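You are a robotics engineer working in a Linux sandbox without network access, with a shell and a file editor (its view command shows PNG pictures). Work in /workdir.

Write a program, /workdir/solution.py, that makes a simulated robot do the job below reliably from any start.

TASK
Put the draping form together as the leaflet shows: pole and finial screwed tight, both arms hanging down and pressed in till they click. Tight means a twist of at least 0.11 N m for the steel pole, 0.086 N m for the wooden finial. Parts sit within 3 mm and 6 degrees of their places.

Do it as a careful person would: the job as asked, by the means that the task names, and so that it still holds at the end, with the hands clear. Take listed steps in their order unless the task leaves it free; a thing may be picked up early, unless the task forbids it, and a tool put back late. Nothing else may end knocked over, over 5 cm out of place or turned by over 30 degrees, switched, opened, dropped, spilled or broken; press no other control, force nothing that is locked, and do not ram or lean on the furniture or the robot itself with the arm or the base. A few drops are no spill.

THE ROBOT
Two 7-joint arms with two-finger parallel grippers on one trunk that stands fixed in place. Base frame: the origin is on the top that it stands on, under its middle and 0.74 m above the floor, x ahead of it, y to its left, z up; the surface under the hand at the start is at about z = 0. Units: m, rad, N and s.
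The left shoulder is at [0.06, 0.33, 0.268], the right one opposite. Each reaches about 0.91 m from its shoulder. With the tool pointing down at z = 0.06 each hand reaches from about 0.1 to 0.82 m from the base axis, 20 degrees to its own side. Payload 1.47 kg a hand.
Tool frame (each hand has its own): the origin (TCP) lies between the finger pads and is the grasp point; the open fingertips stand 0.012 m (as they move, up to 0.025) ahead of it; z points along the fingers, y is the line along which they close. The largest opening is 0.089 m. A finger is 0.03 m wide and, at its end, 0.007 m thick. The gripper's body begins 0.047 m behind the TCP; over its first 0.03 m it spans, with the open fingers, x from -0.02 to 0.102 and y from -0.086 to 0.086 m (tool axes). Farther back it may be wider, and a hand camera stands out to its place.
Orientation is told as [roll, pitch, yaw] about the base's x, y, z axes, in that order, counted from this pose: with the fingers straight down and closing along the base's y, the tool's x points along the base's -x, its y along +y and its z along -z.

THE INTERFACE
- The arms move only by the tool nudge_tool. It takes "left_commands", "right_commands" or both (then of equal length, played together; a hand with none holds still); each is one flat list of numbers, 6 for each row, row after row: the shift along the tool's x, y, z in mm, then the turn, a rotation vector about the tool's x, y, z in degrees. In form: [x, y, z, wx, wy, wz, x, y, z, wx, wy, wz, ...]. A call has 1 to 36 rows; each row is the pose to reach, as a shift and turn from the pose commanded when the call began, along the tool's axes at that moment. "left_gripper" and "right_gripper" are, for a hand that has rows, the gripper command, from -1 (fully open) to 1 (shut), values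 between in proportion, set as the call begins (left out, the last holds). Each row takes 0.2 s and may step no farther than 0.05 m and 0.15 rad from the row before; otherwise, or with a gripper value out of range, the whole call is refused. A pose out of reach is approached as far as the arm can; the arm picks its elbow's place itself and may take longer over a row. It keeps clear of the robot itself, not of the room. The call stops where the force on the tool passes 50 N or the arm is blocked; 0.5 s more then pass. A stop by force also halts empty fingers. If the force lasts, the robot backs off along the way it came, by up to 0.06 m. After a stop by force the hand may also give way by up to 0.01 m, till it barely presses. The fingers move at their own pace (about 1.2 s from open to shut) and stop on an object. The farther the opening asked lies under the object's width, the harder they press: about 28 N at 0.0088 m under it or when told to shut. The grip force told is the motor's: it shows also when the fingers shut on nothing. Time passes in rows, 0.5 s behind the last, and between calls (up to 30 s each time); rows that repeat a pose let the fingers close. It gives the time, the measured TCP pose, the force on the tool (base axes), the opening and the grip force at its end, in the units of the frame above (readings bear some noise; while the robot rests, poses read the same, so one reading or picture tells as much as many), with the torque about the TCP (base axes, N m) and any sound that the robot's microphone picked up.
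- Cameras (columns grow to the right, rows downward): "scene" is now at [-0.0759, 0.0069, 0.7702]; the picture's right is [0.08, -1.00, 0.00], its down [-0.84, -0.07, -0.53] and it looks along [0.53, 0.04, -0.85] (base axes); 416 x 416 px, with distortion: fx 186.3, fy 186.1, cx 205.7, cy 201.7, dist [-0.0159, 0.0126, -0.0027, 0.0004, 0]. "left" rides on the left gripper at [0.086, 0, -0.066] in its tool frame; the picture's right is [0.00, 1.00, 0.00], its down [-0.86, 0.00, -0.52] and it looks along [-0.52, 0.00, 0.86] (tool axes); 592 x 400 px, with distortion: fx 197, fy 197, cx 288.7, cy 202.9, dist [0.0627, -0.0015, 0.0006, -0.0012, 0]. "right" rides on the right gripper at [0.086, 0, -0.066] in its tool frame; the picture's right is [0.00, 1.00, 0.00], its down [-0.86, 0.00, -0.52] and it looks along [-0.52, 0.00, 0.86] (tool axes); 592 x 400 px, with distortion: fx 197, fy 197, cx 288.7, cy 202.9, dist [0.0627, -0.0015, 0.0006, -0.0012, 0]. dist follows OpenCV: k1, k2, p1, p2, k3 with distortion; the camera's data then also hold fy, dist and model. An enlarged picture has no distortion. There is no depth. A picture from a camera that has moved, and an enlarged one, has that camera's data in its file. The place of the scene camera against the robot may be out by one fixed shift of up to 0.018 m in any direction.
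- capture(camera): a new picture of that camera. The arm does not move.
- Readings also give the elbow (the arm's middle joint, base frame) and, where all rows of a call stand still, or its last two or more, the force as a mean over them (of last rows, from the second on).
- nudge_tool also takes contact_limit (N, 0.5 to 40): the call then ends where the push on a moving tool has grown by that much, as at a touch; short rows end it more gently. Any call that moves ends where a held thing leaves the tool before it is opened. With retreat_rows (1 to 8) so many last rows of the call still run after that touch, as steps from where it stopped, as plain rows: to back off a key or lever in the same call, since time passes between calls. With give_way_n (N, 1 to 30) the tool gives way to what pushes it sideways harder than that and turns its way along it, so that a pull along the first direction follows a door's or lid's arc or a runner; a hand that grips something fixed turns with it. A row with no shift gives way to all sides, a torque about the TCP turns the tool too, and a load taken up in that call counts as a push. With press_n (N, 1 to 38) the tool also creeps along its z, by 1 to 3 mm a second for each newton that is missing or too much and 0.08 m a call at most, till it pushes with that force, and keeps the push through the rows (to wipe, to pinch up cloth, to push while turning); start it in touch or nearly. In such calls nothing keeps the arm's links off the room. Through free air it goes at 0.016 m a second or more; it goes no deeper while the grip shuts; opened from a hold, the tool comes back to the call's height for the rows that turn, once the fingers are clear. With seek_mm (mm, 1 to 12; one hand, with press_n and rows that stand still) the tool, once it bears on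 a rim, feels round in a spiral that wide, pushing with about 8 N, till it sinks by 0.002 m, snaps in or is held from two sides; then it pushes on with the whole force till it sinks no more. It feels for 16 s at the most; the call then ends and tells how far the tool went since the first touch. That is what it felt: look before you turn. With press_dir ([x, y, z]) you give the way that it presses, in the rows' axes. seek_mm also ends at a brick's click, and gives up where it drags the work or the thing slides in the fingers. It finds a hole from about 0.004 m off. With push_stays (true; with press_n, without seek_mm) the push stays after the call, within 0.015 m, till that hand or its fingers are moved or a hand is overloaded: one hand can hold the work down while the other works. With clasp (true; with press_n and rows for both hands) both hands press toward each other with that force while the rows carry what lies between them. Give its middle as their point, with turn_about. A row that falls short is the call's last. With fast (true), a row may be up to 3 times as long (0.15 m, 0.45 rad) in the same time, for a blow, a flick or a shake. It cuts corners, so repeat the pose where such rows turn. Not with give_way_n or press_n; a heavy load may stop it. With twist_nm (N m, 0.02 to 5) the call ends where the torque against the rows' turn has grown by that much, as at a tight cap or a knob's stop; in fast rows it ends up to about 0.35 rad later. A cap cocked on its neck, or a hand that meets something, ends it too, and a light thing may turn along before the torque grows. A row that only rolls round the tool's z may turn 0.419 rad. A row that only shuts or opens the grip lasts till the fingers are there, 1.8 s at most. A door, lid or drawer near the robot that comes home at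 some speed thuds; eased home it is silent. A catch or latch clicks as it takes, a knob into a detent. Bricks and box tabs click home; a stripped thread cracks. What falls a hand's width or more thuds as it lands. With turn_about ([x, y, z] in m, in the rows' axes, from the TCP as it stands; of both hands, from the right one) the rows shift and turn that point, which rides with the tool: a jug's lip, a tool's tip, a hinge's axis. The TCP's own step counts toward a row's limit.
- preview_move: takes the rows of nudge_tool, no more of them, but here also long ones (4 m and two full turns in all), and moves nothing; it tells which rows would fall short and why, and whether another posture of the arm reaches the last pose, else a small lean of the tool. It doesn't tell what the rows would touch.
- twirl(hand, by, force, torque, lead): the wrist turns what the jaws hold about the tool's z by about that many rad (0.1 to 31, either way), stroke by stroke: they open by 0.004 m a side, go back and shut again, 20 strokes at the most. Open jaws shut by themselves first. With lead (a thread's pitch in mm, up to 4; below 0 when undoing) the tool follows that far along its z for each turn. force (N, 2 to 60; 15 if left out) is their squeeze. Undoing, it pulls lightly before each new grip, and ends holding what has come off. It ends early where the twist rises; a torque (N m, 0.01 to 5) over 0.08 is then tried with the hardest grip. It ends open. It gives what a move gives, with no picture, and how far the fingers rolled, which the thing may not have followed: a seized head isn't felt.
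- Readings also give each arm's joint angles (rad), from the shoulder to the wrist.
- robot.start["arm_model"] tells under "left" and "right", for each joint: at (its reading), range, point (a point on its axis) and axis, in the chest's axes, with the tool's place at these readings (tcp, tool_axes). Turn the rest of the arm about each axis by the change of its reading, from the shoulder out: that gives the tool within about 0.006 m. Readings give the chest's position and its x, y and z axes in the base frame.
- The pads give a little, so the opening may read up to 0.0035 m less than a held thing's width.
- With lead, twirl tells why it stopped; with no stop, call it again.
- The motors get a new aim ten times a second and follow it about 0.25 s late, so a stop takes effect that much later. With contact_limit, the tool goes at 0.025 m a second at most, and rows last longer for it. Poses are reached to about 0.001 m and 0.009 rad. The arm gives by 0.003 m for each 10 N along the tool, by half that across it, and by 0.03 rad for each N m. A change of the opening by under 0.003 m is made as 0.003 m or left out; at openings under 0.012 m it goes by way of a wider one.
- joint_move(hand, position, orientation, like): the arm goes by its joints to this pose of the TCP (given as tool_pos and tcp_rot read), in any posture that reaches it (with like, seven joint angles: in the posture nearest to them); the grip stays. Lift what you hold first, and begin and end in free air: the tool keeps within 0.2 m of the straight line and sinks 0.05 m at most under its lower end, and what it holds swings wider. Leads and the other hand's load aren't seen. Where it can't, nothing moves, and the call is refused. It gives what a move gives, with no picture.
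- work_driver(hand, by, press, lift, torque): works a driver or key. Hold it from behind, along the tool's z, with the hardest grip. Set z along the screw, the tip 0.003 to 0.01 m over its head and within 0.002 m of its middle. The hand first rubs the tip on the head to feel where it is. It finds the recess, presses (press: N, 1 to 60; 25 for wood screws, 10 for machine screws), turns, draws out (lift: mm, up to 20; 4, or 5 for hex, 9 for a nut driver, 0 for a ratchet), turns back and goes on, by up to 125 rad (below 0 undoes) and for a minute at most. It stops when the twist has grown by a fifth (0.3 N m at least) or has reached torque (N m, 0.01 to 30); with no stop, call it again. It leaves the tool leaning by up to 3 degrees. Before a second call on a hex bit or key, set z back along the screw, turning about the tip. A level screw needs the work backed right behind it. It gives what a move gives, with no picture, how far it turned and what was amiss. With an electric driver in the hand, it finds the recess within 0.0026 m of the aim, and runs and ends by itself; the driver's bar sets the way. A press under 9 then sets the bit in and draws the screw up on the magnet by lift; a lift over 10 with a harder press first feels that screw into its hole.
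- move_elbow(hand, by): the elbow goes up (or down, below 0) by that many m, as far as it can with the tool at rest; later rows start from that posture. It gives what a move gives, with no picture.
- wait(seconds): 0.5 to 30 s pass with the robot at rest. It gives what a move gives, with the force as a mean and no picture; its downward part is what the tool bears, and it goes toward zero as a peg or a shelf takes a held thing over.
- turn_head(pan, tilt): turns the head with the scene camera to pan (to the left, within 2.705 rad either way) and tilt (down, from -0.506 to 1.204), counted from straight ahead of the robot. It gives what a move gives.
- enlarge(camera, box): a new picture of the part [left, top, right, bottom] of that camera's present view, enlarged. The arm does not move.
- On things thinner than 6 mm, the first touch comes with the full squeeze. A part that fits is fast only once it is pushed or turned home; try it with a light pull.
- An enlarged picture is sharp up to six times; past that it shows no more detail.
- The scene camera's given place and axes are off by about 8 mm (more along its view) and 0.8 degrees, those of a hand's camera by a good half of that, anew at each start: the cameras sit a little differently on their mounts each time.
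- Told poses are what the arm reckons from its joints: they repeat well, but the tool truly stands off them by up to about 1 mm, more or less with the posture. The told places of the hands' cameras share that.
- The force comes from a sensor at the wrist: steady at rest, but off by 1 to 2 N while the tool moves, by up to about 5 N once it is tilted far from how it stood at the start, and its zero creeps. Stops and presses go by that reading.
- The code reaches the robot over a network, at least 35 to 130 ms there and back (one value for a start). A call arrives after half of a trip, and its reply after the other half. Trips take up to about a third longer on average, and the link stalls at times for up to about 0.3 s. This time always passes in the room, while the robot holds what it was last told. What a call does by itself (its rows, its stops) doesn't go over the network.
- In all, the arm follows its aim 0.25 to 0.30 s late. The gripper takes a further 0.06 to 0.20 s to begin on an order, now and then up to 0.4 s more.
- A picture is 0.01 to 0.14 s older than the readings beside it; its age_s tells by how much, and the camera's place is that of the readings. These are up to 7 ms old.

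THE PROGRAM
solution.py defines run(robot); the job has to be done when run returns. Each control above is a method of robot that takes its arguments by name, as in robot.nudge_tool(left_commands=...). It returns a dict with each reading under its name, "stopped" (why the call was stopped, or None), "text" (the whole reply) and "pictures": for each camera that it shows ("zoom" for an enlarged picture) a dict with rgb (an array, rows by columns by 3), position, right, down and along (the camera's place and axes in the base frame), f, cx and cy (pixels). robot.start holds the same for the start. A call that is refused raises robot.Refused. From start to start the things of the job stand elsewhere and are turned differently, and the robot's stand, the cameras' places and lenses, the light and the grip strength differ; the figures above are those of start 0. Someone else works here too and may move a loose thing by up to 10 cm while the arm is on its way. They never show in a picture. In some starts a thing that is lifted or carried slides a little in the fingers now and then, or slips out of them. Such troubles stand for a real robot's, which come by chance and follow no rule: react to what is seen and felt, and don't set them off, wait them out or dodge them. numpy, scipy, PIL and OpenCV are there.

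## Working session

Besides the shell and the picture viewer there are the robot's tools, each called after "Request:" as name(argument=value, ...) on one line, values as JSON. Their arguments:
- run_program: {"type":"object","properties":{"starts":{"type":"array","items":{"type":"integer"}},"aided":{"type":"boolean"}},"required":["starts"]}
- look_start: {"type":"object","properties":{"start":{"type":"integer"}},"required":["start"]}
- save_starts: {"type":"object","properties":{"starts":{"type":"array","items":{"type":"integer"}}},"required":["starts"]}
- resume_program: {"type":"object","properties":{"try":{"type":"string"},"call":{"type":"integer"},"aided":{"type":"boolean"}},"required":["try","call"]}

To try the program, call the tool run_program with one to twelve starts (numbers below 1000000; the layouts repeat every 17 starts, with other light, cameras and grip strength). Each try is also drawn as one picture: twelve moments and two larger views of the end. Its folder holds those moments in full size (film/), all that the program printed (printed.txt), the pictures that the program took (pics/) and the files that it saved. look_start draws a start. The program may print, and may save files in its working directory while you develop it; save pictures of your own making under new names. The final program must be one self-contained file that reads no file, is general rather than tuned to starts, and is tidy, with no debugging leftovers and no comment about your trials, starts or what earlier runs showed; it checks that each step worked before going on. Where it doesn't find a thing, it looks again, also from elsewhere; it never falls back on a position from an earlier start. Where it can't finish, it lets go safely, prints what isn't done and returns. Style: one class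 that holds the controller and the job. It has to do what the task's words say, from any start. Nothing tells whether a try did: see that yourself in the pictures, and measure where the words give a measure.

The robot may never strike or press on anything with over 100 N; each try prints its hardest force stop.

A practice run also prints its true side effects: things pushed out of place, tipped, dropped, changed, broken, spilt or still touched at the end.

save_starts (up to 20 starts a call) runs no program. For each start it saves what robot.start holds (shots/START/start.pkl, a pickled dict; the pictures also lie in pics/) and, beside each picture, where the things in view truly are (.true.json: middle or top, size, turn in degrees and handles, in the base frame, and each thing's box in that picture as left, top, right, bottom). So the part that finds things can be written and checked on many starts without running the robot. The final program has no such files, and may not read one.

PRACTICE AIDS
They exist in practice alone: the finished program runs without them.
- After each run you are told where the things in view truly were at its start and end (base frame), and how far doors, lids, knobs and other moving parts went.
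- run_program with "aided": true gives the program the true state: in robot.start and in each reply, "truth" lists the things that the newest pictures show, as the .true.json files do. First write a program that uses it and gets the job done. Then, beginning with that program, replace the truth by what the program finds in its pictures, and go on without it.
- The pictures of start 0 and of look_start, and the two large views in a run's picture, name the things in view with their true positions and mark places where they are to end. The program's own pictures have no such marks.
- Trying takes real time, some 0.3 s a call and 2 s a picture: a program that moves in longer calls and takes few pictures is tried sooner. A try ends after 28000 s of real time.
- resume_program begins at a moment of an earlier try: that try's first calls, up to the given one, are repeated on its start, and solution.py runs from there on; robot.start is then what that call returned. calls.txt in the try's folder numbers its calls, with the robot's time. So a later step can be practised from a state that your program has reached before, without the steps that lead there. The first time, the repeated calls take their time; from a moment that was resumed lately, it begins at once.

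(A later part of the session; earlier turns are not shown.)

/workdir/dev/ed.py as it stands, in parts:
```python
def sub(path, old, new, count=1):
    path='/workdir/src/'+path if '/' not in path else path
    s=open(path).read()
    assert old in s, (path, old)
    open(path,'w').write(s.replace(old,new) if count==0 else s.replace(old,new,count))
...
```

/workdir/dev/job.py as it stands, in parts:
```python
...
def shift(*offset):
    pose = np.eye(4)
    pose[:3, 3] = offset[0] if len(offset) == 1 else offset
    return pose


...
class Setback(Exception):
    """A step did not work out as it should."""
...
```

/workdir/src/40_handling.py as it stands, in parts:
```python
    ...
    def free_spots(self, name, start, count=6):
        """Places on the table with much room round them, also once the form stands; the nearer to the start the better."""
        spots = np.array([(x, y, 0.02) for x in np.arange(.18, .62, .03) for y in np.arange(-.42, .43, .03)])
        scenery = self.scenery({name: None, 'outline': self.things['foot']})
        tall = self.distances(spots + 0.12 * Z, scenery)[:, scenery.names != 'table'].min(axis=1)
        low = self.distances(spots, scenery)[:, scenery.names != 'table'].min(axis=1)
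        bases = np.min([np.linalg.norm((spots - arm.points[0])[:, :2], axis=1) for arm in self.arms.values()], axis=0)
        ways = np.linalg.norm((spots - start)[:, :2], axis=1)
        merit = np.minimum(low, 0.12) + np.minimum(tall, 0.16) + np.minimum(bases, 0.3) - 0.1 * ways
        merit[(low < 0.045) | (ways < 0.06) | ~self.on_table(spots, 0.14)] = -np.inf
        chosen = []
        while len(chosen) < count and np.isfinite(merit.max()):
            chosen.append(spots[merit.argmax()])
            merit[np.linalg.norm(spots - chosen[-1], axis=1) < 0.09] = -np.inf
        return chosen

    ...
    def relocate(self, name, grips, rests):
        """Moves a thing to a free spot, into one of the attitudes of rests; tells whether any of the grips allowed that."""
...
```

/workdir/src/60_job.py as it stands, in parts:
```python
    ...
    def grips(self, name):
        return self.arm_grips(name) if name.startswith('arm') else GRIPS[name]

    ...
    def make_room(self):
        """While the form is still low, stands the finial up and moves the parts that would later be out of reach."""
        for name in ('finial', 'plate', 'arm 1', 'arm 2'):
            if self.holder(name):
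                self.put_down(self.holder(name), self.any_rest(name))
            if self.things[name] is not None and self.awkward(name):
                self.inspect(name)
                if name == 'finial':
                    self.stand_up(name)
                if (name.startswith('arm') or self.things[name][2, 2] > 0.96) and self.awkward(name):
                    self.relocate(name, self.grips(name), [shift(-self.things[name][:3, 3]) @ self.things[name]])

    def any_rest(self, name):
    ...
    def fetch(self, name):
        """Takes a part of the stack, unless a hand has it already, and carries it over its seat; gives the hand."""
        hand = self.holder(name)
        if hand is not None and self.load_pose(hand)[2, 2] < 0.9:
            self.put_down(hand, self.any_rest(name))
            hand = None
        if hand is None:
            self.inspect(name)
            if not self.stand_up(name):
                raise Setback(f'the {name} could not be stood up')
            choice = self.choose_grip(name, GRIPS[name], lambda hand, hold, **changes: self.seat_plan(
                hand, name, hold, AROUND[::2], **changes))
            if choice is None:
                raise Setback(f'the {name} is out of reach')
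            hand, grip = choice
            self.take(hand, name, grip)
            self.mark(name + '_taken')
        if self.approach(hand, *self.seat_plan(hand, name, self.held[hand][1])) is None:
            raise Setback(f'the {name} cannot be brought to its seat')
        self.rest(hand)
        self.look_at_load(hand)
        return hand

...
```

```bash
cd /workdir; sed -n '/MARK step0/,/MARK step1/p;/MARK step5/,/MARK step6/p;/MARK step8/,/MARK step9/p' /tmp/fake_8.txt | grep -v "best.* 48 " | cut -c1-110 | head -70; echo; sed -n '/MARK step0/,/MARK step1/p;/MARK step9/,/MARK step10/p' /tmp/fake_6.txt | grep -v "best.* 48 " | cut -c1-110 | head -50
```

```text
MARK step0 1
  best left 420 226 2.535 [1.00 -0.09 0.13 2.50 0.18 0.95 0.48]
  best left 420 229 3.758 [1.17 -0.38 0.14 2.76 0.10 0.76 -2.17]
inspected finial [1.00 1.00 0.00] 1 [0.1405 0.0183 0.0297] [0.409 0.6063 -0.682]
tilt finial 133
  option finial right 2.495
  option finial right 2.521
  best right 1 1 1.546 [0.97 0.15 0.30 2.22 0.06 1.12 0.26]
close look finial 1 1 100 [0 0 0]
close look finial 1 1 100 [0 0 0]
closed finial 0.027 0 [0 0 0] [-0.0479 0.0008 -0.0128]
load finial 1 100 [-0 0 0] [-0 -0 0]
  best right 144 38 0.505 [0.99 0.37 -0.73 2.14 -0.18 1.15 2.44]
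load finial 1 100 [0 0 0] [-0 -0 0]
set down finial -0.4868 [0 0 0] [-0.4924 -0.8529 0.1737]
close look finial 1 1 100 [0 0 0]
tilt finial 80
  option finial right 1.746
  best right 1 1 1.629 [0.57 -0.15 -0.76 2.67 1.08 0.63 0.98]
close look finial 1 1 100 [0 0 0]
close look finial 1 1 100 [0 0 0]
closed finial 0.027 0 [0 0 0] [-0.041 0.0244 -0.0939]
load finial 1 100 [0 0 0] [0 0 -0]
  best right 72 31 0.5967 [1.03 0.28 -0.67 2.30 1.61 0.55 -2.04]
load finial 1 100 [0 0 0] [0 0 0]
set down finial -0.465 [0 0 0] [0.0002 0.0001 1]
close look finial 1 1 100 [0 0 0]
tilt finial 0.01182
MARK step1 9
MARK step5 22
MARK step6 24
MARK step8 32
  best right 388 238 2.183 [0.46 0.33 0.02 1.94 0.02 0.88 -2.15]
  best right 388 236 3.468 [0.31 0.33 0.00 1.97 0.32 0.85 1.41]
inspected finial [1.00 1.00 0.00] 1 [0.5399 -0.0902 -0.0005] [0.0002 0.0001 1]
tilt finial 0.01182
  option finial right inf
SETBACK the finial the finial is out of reach
MARK setback_9_0 34
  best right 388 238 2.198 [0.46 0.37 0.00 1.90 -0.00 0.86 -0.06]
  best right 388 237 2.691 [0.50 0.17 -0.12 2.25 0.32 0.55 2.22]
inspected finial [1.00 1.00 0.00] 1 [0.5399 -0.0902 -0.0005] [0.0002 0.0001 1]
tilt finial 0.01182
  option finial right inf
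  option finial left 5.391
SETBACK the finial the finial is out of reach
MARK setback_9_1 36
  best right 388 241 2.208 [0.38 0.33 0.07 1.94 -0.05 0.89 2.32]
  best right 388 235 2.776 [0.77 0.44 -0.18 1.80 -0.18 0.99 -1.13]
inspected finial [1.00 1.00 0.00] 1 [0.5399 -0.0902 -0.0005] [0.0002 0.0001 1]
tilt finial 0.01182
  option finial right inf
SETBACK the finial the finial is out of reach
MARK setback_9_2 38
  best right 388 237 2.182 [0.49 0.35 -0.01 1.92 0.03 0.87 -1.37]
  best right 388 235 2.5 [0.33 0.27 -0.00 2.08 0.34 0.74 1.65]
inspected finial [1.00 1.00 0.00] 1 [0.5399 -0.0902 -0.0005] [0.0002 0.0001 1]
tilt finial 0.01182
  option finial right inf
SETBACK the finial the finial is out of reach
MARK setback_9_3 40
  best right 388 236 2.201 [0.28 0.37 0.20 1.89 -0.09 0.86 0.00]
  best right 388 235 2.749 [0.10 0.17 0.42 2.27 -0.38 0.53 -2.32]
inspected finial [1.00 1.00 0.00] 1 [0.5399 -0.0902 -0.0005] [0.0002 0.0001 1]
tilt finial 0.01182
  option finial right inf
  option finial left 5.485
SETBACK the finial the finial is out of reach
MARK setback_9_4 42
  best right 388 236 2.179 [0.44 0.33 0.04 1.94 0.01 0.88 -2.15]

MARK step0 1
  best left 432 140 3.43 [-1.03 -0.54 0.08 2.47 0.12 1.44 0.31]
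  best left 432 149 3.937 [0.71 -0.75 0.06 2.60 -0.09 1.49 -0.54]
inspected finial [1.00 1.00 0.00] 1 [0.1674 0.37 0.0093] [0.9387 -0.287 0.1908]
tilt finial 79
  best right 416 216 2.577 [1.17 -0.08 0.01 2.53 0.12 0.92 0.32]
  best right 416 210 4.349 [1.19 -0.39 0.12 2.82 0.10 0.72 -2.18]
inspected plate [1.00 1.00 0.00] 1 [0.144 -0.045 0] [-0 0 1]
  option plate left 1.721
  best left 24 19 1.004 [1.72 -0.08 -0.37 2.53 -0.04 0.68 -1.01]
close look plate 1 1 100 [0 0 0]
close look plate 1 1 100 [0 0 0]
closed plate 0.036 0.1 [0 0 0] [-0.0519 0.0378 -0.0562]
load plate 1 100 [0 0 0] [-0 -0 -0]
  best left 72 42 0.3049 [0.72 0.02 -0.50 2.48 0.01 0.64 -0.86]
load plate 1 100 [0 0 0] [-0 -0 -0]
set down plate -0.4588 [0 0 0] [0 -0.0003 1]
close look plate 1 1 100 [0 0 0]
MARK step1 9
MARK step9 41
  best right 428 157 3.577 [-0.48 0.91 0.95 2.04 -0.19 1.86 -2.52]
  best right 428 157 5.239 [2.35 -0.72 0.11 2.45 -0.03 1.62 -0.45]
inspected arm 1 [1.00 1.00 0.00] 1 [0.1859 -0.2593 0.0126] [-0.1194 -0.9928 0.0023]
  spin right 2.728 1.047 1
  best left 24 23 1.611 [0.41 -0.56 0.38 1.66 0.22 2.00 -0.55]
upper 1 100 [0 -0 0] [0 0 0]
spun 60 [0 0 0] [0 0 0]
upper 1 100 [0 0 0] [0 0 -0]
SETBACK the first arm the arm 1 is out of reach
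MARK setback_10_0 51
  best right 428 157 3.166 [-0.39 1.17 1.14 1.96 -0.35 2.00 -2.32]
  best right 428 154 5.49 [2.39 -0.71 0.08 2.45 -0.05 1.62 -0.43]
inspected arm 1 [1.00 1.00 0.00] 1 [0.1859 -0.2593 0.0126] [-0.1194 -0.9928 0.0023]
SETBACK the first arm no way was found to mount arm 1
MARK setback_10_1 56
  best right 428 151 3.456 [1.53 -0.61 -0.41 2.57 -0.20 1.39 0.22]
  best right 428 155 5.246 [2.47 -0.71 0.03 2.45 -0.07 1.63 -0.39]
inspected arm 1 [1.00 1.00 0.00] 1 [0.1859 -0.2593 0.0126] [-0.1194 -0.9928 0.0023]
  spin right 2.01 0 1
  best left 2 1 2.506 [1.94 0.76 -0.84 1.57 0.86 1.35 0.69]
close look arm 1 1 1 100 [0 0 0]
close look arm 1 1 1 100 [0 0 0]
closed arm 1 0.023 0.1 [0 0 0] [-0.0054 -0.034 -0.0089]
load arm 1 1 100 [0 0 0] [-0 -0 -0]
  hand over 46 [2.81 2.88 2.93 3.08]
load arm 1 1 100 [0 0 0] [-0 -0 -0]
  best right 1 1 1.973 [1.28 -0.42 -0.29 2.24 -0.24 0.93 1.63]
taker sees 1 100 [0 0 0]
taken over None 0.026 [0 0 0] [0 0 0]
handed 1 100 [0 0 0] [0 -0 0]
```

```bash
cd /workdir; cat > /tmp/e.py <<'EOF'
exec(open('/workdir/dev/ed.py').read())
sub('40_handling.py','''np.minimum(bases, 0.3) - 0.1 * ways
''','''np.minimum(bases, 0.3) - 0.1 * ways
        merit -= 0.5 * np.maximum(np.linalg.norm(spots - self.things['foot'][:3, 3], axis=1) - 0.27, 0)
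''')
sub('60_job.py','''            if choice is None:
                raise Setback(f'the {name} is out of reach')
            hand, grip''','''            if choice is None:
                self.bring_near(name)
                raise Setback(f'the {name} was out of reach')
            hand, grip''')
sub('60_job.py','''                    self.relocate(name, self.grips(name), [shift(-self.things[name][:3, 3]) @ self.things[name]])
''','''                    self.bring_near(name)

    def bring_near(self, name):
        self.relocate(name, self.grips(name), [shift(-self.things[name][:3, 3]) @ self.things[name]])
''')
sub('70_arms.py','''        if choice is None:
            raise Setback(f'no way was found''','''        if choice is None:
            self.bring_near(name)
            raise Setback(f'no way was found''')
EOF
python3 /tmp/e.py;  python3 dev/build.py dev/devbase.py dev/e8.py; f() { awk -v a=$2 -v b=$3 '{n=substr($2,2)+0; if (n>=a && n<=b) print}' runs/$1/log.txt | grep -v "  best\|MARK" | sed 's/^\[[0-9]* //; s/ c[0-9]*\]//' | cut -c1-150; }; f 027_start56 90 228; f 027_start56 540 616; cat >> dev/sh.sh <<'EOF'
f() { awk -v a=$2 -v b=$3 '{n=substr($2,2)+0; if (n>=a && n<=b) print}' /workdir/runs/$1/log.txt | grep -v "  best\|MARK\|  option\|squeeze\|relax" | sed 's/^\[[0-9]* //; s/ c[0-9]*\]//' | cut -c1-150; }
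m() { d=/workdir/runs/$1; c=$2; s=$3; shift 3; fs=(); for p in "$@"; do fs+=($d/fit_$p*); done; python3 /workdir/dev/mont.py /tmp/a.png $c $s "${fs[@]}"; }
EOF
```

```text
#98 inspected finial [0.8323 0.3455 0.3124 0.2308 0.7857 0.415 0.3174 0.4953 0] 0.8238 [0.3697 0.0634 0.0295] [-0.2189 -0.693 -0.6869]
#98 tilt finial 133.4
#98   option finial left 0.9322
#102 close look finial 0.868 0.868 167 [-0.31 1.22 -0.96]
#104 close look finial 0.7962 0.6472 333 [-0.0602 -0.3043 0.6588]
#107 closed finial 0.0265 27.9 [-0.2 0.7 -0.1] [-0.038 -0.065 0.0281]
#109 load finial 0.8943 123 [-0.32 1.29 -0.26] [0.34 -0.83 -1.80]
#114 load finial 0.752 125 [0.64 -2.17 0.33] [-0.32 -0.50 1.19]
#115 set down finial -0.3091 [-0.1 0.4 -0.1] [0.8632 0.4769 0.1658]
#118 close look finial 0.8655 0.8655 159 [1.95 -0.25 -1.31]
#118 tilt finial 78.87
#118   option finial left inf
#118   option finial left 4.321
#118   option finial left inf
#118   option finial left inf
#118   option finial left 3.03
#118   option finial left inf
#118   option finial left inf
#118   option finial right 5.707
#118   option finial right 4.217
#123 close look finial 0.9741 0.9741 155 [0.0838 0.1561 0.2514]
#125 close look finial 0.9666 0.96 304 [0.1182 0.0754 0.1873]
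#127 SETBACK making room the fingers met something on their way to the finial
#134 refresh 0.8793 58 [-0.2013 0.0373 0.0049] []
#143 inspected finial [0.8535 0.3631 0.3507 0.2845 0.8489 0.3996 0.373 0.326 0] 0.8216 [0.4044 0.0218 0.0085] [0.8582 0.4773 0.1888]
#143 tilt finial 79.12
#143   option finial left inf
#143   option finial left inf
#143   option finial left inf
#143   option finial left inf
#143   option finial left 4.958
#143   option finial left inf
#143   option finial left 3.695
#143   option finial right 5.737
#143   option finial right 4.191
#143   option finial right inf
#149 close look finial 0.9628 0.9628 155 [-0.2202 -0.5617 -0.0585]
#151 close look finial 0.7718 0.7665 305 [0.5176 0.5452 0.7266]
#153 SETBACK making room the fingers met something on their way to the finial
#160 refresh 0.9089 58 [-0.327 0.2357 0.0064] []
#169 inspected finial [0.8712 0.3589 0.42 0.2152 0.8773 0.3463 0.3506 0.4324 0] 0.8568 [0.4043 0.0218 0.0086] [0.8582 0.4774 0.1887]
#169 tilt finial 79.12
#169   option finial left inf
#169   option finial left inf
#169   option finial left inf
#169   option finial left inf
#169   option finial left 4.804
#169   option finial left inf
#169   option finial left 3.489
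#169   option finial right 5.114
#169   option finial right 4.217
#169   option finial right inf
#174 close look finial 0.9718 0.9718 156 [-0.2395 -0.344 -0.1383]
#176 close look finial 0.9475 0.9304 304 [0.2934 0.0207 0.4144]
#180 closed finial 0.0265 27.5 [0.1 0.6 0.8] [0.4433 -0.8556 -0.5266]
#182 load finial 0.5686 114 [1.80 3.43 -2.18] [-6.24 -0.90 -10.34]
#182 SETBACK making room no place was found for the finial
#189 refresh 0.9104 58 [-0.2402 0.2042 0.006] []
#193 load finial 1 92 [-1.43 -3.98 1.83] [5.16 0.38 8.94]
#194 set down finial 0.1554 [0 0.5 0] [0.1766 0.969 0.1727]
#197 close look finial 0.9488 0.9488 155 [-1.25 0.50 -0.43]
#204 inspected finial [0.882 0.4826 0.3759 0.264 0.8765 0.4215 0.3655 0.2726 0] 0.8667 [0.3854 0.099 0.0089] [0.1611 0.9725 0.168]
#204 tilt finial 80.33
#204   option finial left inf
#204   option finial left 1.719
#204   option finial left 1.857
#204   option finial left 1.654
#209 close look finial 0.9199 0.9199 147 [0.0844 -0.4025 -0.1478]
#211 close look finial 0.9365 0.9335 272 [0.0226 0.1312 0.0419]
#214 closed finial 0.0265 27.7 [0.3 0.4 0.3] [0.2932 -0.2562 -0.1021]
#216 load finial 0.9216 102 [-0.30 -3.99 0.17] [6.60 0.51 5.67]
#220 load finial 0.9121 91 [-2.76 4.94 -0.44] [-8.64 -0.67 -7.24]
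#222 set down finial -0.1545 [-0.60 -0.20 3.10] [0.001 0.0011 1]
#225 close look finial 0.8245 0.8245 118 [0.2816 0.15 -0.3057]
#225 tilt finial 0.857
#542 load finial 0.4311 115 [-0.2358 0.0145 0.2606] [-1.51 -0.01 0.42]
#546 line up finial 0.3853 81 [-0.2373 0.2215 0.3203] 0.7069 582 [0.5474 0.5661 0.12]
#549 line up finial 0.5254 130 [-0.5971 -0.0648 0.4063] 0.6634 597 [0.3912 0.0089 0.3509]
#552 lowered finial True 10.14 [-0.1 0.1 0.8] [0 0] [-0.0388 0.1726]
#557 lowered finial True 10.97 [-0.1 0.2 0.9] [-1.94 -1.05] [-2.34 -0.92]
#560 lowered finial True 9.756 [0 0.1 0.5] [1.94 1.05] [1.85 0.82]
#563 lowered finial True 10.48 [0.00 -0.10 1.00] [-0.06 -2.20] [0.01 -2.48]
#569 lowered finial True 9.454 [-0.1 0 0.3] [0.06 2.20] [0.56 1.76]
#575 lowered finial True 9.559 [0 0.2 -0.1] [1.87 -1.15] [2.17 -0.60]
#578 lowered finial True 10.43 [-0.1 0 0.5] [-1.87 1.15] [-1.85 0.81]
#578 SETBACK the finial the finial did not go down on to its seat
#587 refresh 0.7979 256 [0.0284 -0.8119 0.0155] []
#593 load finial 0.9802 120 [-2.24 1.39 1.72] [-6.38 -14.00 0.92]
#597 bar 41 None
#598 load finial 0.9915 118 [-0.0552 -0.0005 0.1199] [0.0318 0.023 0.0007]
#601 line up finial 0.9868 76 [-0.0912 -0.2434 0.7974] 0.7428 735 [-0.3682 0.182 0.0725]
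#604 line up finial 0.9825 114 [-0.0728 0.2083 -0.0401] 0.7202 682 [-0.0902 0.035 0.1824]
#608 lowered finial True 5.167 [0 0.2 0.7] [0 0] [0.2221 0.2135]
#614 trued up 3.616 [0.15 -1.73 33.38]
#615 twirl False 19.9 2.077
#616 twirl False 15.71 -0.4244
```

```bash
cd /workdir; wc -l src/*.py; ls runs | tail -20; cat dev/e8.py; cat dev/devbase.py
```

```text
   121 src/00_head.py
    38 src/05_shapes.py
   160 src/07_parts.py
    34 src/10_class.py
   436 src/20_robot.py
   312 src/30_vision.py
   277 src/35_finding.py
   342 src/40_handling.py
   305 src/60_job.py
   244 src/70_arms.py
    62 src/80_run.py
  2331 total
023_start33
024_start19
024_start20
024_start22
024_start25
024_start27
024_start29
024_start31
024_start32
025_start34
025_start35
025_start43
026_start51
026_start53
026_start59
026_start62
027_start54
027_start56
027_start63
027_start68
def run(robot):
    j=Dev(robot); j.quiet=True
    try: j.work()
    except Exception: j.note(traceback.format_exc()); print(traceback.format_exc()[-900:]); j.mark('crash')
import pickle, time, base64, zlib, traceback
np.set_printoptions(precision=4, suppress=True, linewidth=160)
NAMES={'cast iron foot':'foot','ring pincushion':'ring','skirt cage':'cage','linen torso':'torso','neck plate':'plate','steel pole':'pole','wooden finial':'finial','padded arm':'arm','draping form leaflet':'leaflet','peg block':'block'}
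LYING_ARM = frame((-.005, -.0764, .0237), (-.499, -.019, .866), (.867, 0, .499))
def bright(rgb): return np.ascontiguousarray((255*(rgb[:,:,::-1]/255.)**.7).astype(np.uint8))
def draw(j,view,guesses,label='',sc=1):
    im=bright(view.rgb)
    if sc!=1: im=cv2.resize(im,None,fx=sc,fy=sc,interpolation=cv2.INTER_CUBIC)
    P=[inverse(j.eye(view))@(view.tools[g.hand]@g.pose if g.hand else g.pose) for g in guesses]
    B=[place(p,g.skin.triangles) for p,g in zip(P,guesses)]
    for k,(g,p) in enumerate(zip(guesses,P)):
        e,s,n=j.outline(view,g.skin,p,B[:k]+B[k+1:]+j.screens(view,[n for q in guesses for n in q.names]))
        E=g.skin.edges[e]; uv=j.pixels(view.lens,place(p,E[:,0]+s[:,None]*(E[:,1]-E[:,0])))
        for u in (uv+.5)*sc-.5: cv2.circle(im,tuple(np.rint(u*16).astype(int)),10,[(0,0,255),(0,255,0),(255,0,255)][k%3],-1,cv2.LINE_AA,4)
    cv2.putText(im,label,(3,14),0,.45,(0,255,255),1)
    return im
def fmt(x):
    if isinstance(x,np.ndarray): return '['+' '.join('%.4g'%v for v in np.round(x,4).ravel() if 1)+']' if np.abs(x).max()<1.0 else '['+' '.join('%.2f'%v for v in x.ravel())+']'
    if isinstance(x,(float,np.floating)): return '%.4g'%x
    return str(x)
class Dev(DrapingFormJob):
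    calls=0; fits=0; saving=True; quiet=False
    def note(self,*w):
        line='[%.0f #%d c%.0f] '%(self.now['time_s'],self.calls,time.process_time())+' '.join(fmt(x) for x in w)
        if self.saving: open('log.txt','a').write(line+'\n')
        if not self.quiet: print(line)
    def call(self,control,**a):
        r=super().call(control,**a); self.calls+=1
        if self.saving: open('replies.txt','a').write('#%d %s %s\n%s\n'%(self.calls,control,{k:v for k,v in a.items() if 'commands' not in k},r['text']))
        return r
    def fit(self,views,guesses,*a,**k):
        super().fit(views,guesses,*a,**k)
        if self.saving and not self.searching:
            self.fits+=1
            for i,v in enumerate(views):
                cv2.imwrite('fit_%04d_%03d_%d.jpg'%(self.calls,self.fits,i),draw(self,v,guesses,'#%d '%self.calls+' '.join('%s %.2f'%(g.names[0],g.score) for g in guesses)))
    searching=False
    def best_fit(self,views,guesses,*a,**k):
        s,self.searching=self.searching,True
        try: g=super().best_fit(views,guesses,*a,**k)
        finally: self.searching=s
        if self.saving and not s:
            self.fits+=1; cv2.imwrite('fit_%04d_%03d_b.jpg'%(self.calls,self.fits),draw(self,views[0],[g],'#%d best %s %.2f'%(self.calls,g.names[0],g.score)))
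        return g
    def record(self,v):
        if self.saving:
            w={k:x for k,x in vars(v).items() if k not in('rgb','tints','slopes')}; w['jpg']=cv2.imencode('.jpg',v.rgb,[cv2.IMWRITE_JPEG_QUALITY,96,cv2.IMWRITE_JPEG_SAMPLING_FACTOR,cv2.IMWRITE_JPEG_SAMPLING_FACTOR_444])[1]
            pickle.dump((w,{k:x for k,x in vars(self).items() if k in('things','mounts','held','now','form','table','walls','arms','lost')}),open('rec_%04d.pkl'%self.calls,'wb'))
        return v
    def zoom(self,*a,**k): return self.record(super().zoom(*a,**k))
    def panorama(self,*a,**k): return self.record(super().panorama(*a,**k))
    def search(self,view,name,*a,**k):
        self.searching=True
        try: G=super().search(view,name,*a,**k)
        finally: self.searching=False
        if self.saving:
            self.fits+=1; cv2.imwrite('fit_%04d_%03d_s.jpg'%(self.calls,self.fits),draw(self,view,G[:1],'#%d search %s '%(self.calls,name)+' '.join('%.2f'%g.merit for g in G[:4])))
        return G
    def confirmed(self,view,name):
        self.searching=True
        try: return super().confirmed(view,name)
        finally: self.searching=False
    def mark(self,tag):
        self.note('MARK',tag)
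        if self.saving: pickle.dump({k:v for k,v in vars(self).items() if k not in('robot','overviews')},open('state_%s.pkl'%tag,'wb'))
    @classmethod
    def restore(cls,robot,blob):
        j=cls.__new__(cls); vars(j).update(pickle.loads(zlib.decompress(base64.b64decode(blob)))); j.robot=robot; j.overviews={}
        j.now.update({k:v for k,v in robot.start.items() if k!='pictures'}); return j
    def load_truth(self):
        k=0
        for t in self.now['truth']:
            n=NAMES[t['name']]
            if n=='arm': k+=1; n='arm %d'%k
            z=t['foot_top_z'][0] if n=='pole' else t['centre'][2] if n=='finial' else 0
            self.things[n]=shift(t['centre'][0],t['centre'][1],z)@turn(Z*t['yaw']*DEG)@(LYING_ARM if n[:3]=='arm' else np.eye(4))
        L=self.things['leaflet']
        self.walls=[box((-2,.13,0),(2,1,2),L),box((.9,-2,0),(2,2,2),L)]
    def from_truth(self,name):
        self.capture('scene')
        t=[t for t in self.now['truth'] if NAMES[t['name']]==name][0]
        self.things[name]=shift(t['centre'][0],t['centre'][1],0)@turn(Z*t['yaw']*DEG)
        if name=='finial':
            c=np.array(t['centre']); h='left' if c[1]>self.things['foot'][1,3] else 'right'; self.park(OTHER[h])
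            vs=[self.look_at(h,c,.035,self.lookouts(c,[.2],[60*DEG,75*DEG],AROUND),[name])]; G=[]; s=self.saving; self.saving=False
            for a in AROUND[::2]:
                T=self.resting(name,turn(Z*a)@turn(Y*t['tilt']*DEG),c); G.append(self.guess(name,T,(4,4,.5,3,3,15),pivot=shift(c))); self.fit(vs,G[-1:],(30,20,14,8,4,2.5))
            self.saving=s; g=max(G,key=lambda g:g.score); self.note('finial',g.score,g.pose[:3,2]); self.things[name]=g.pose
```

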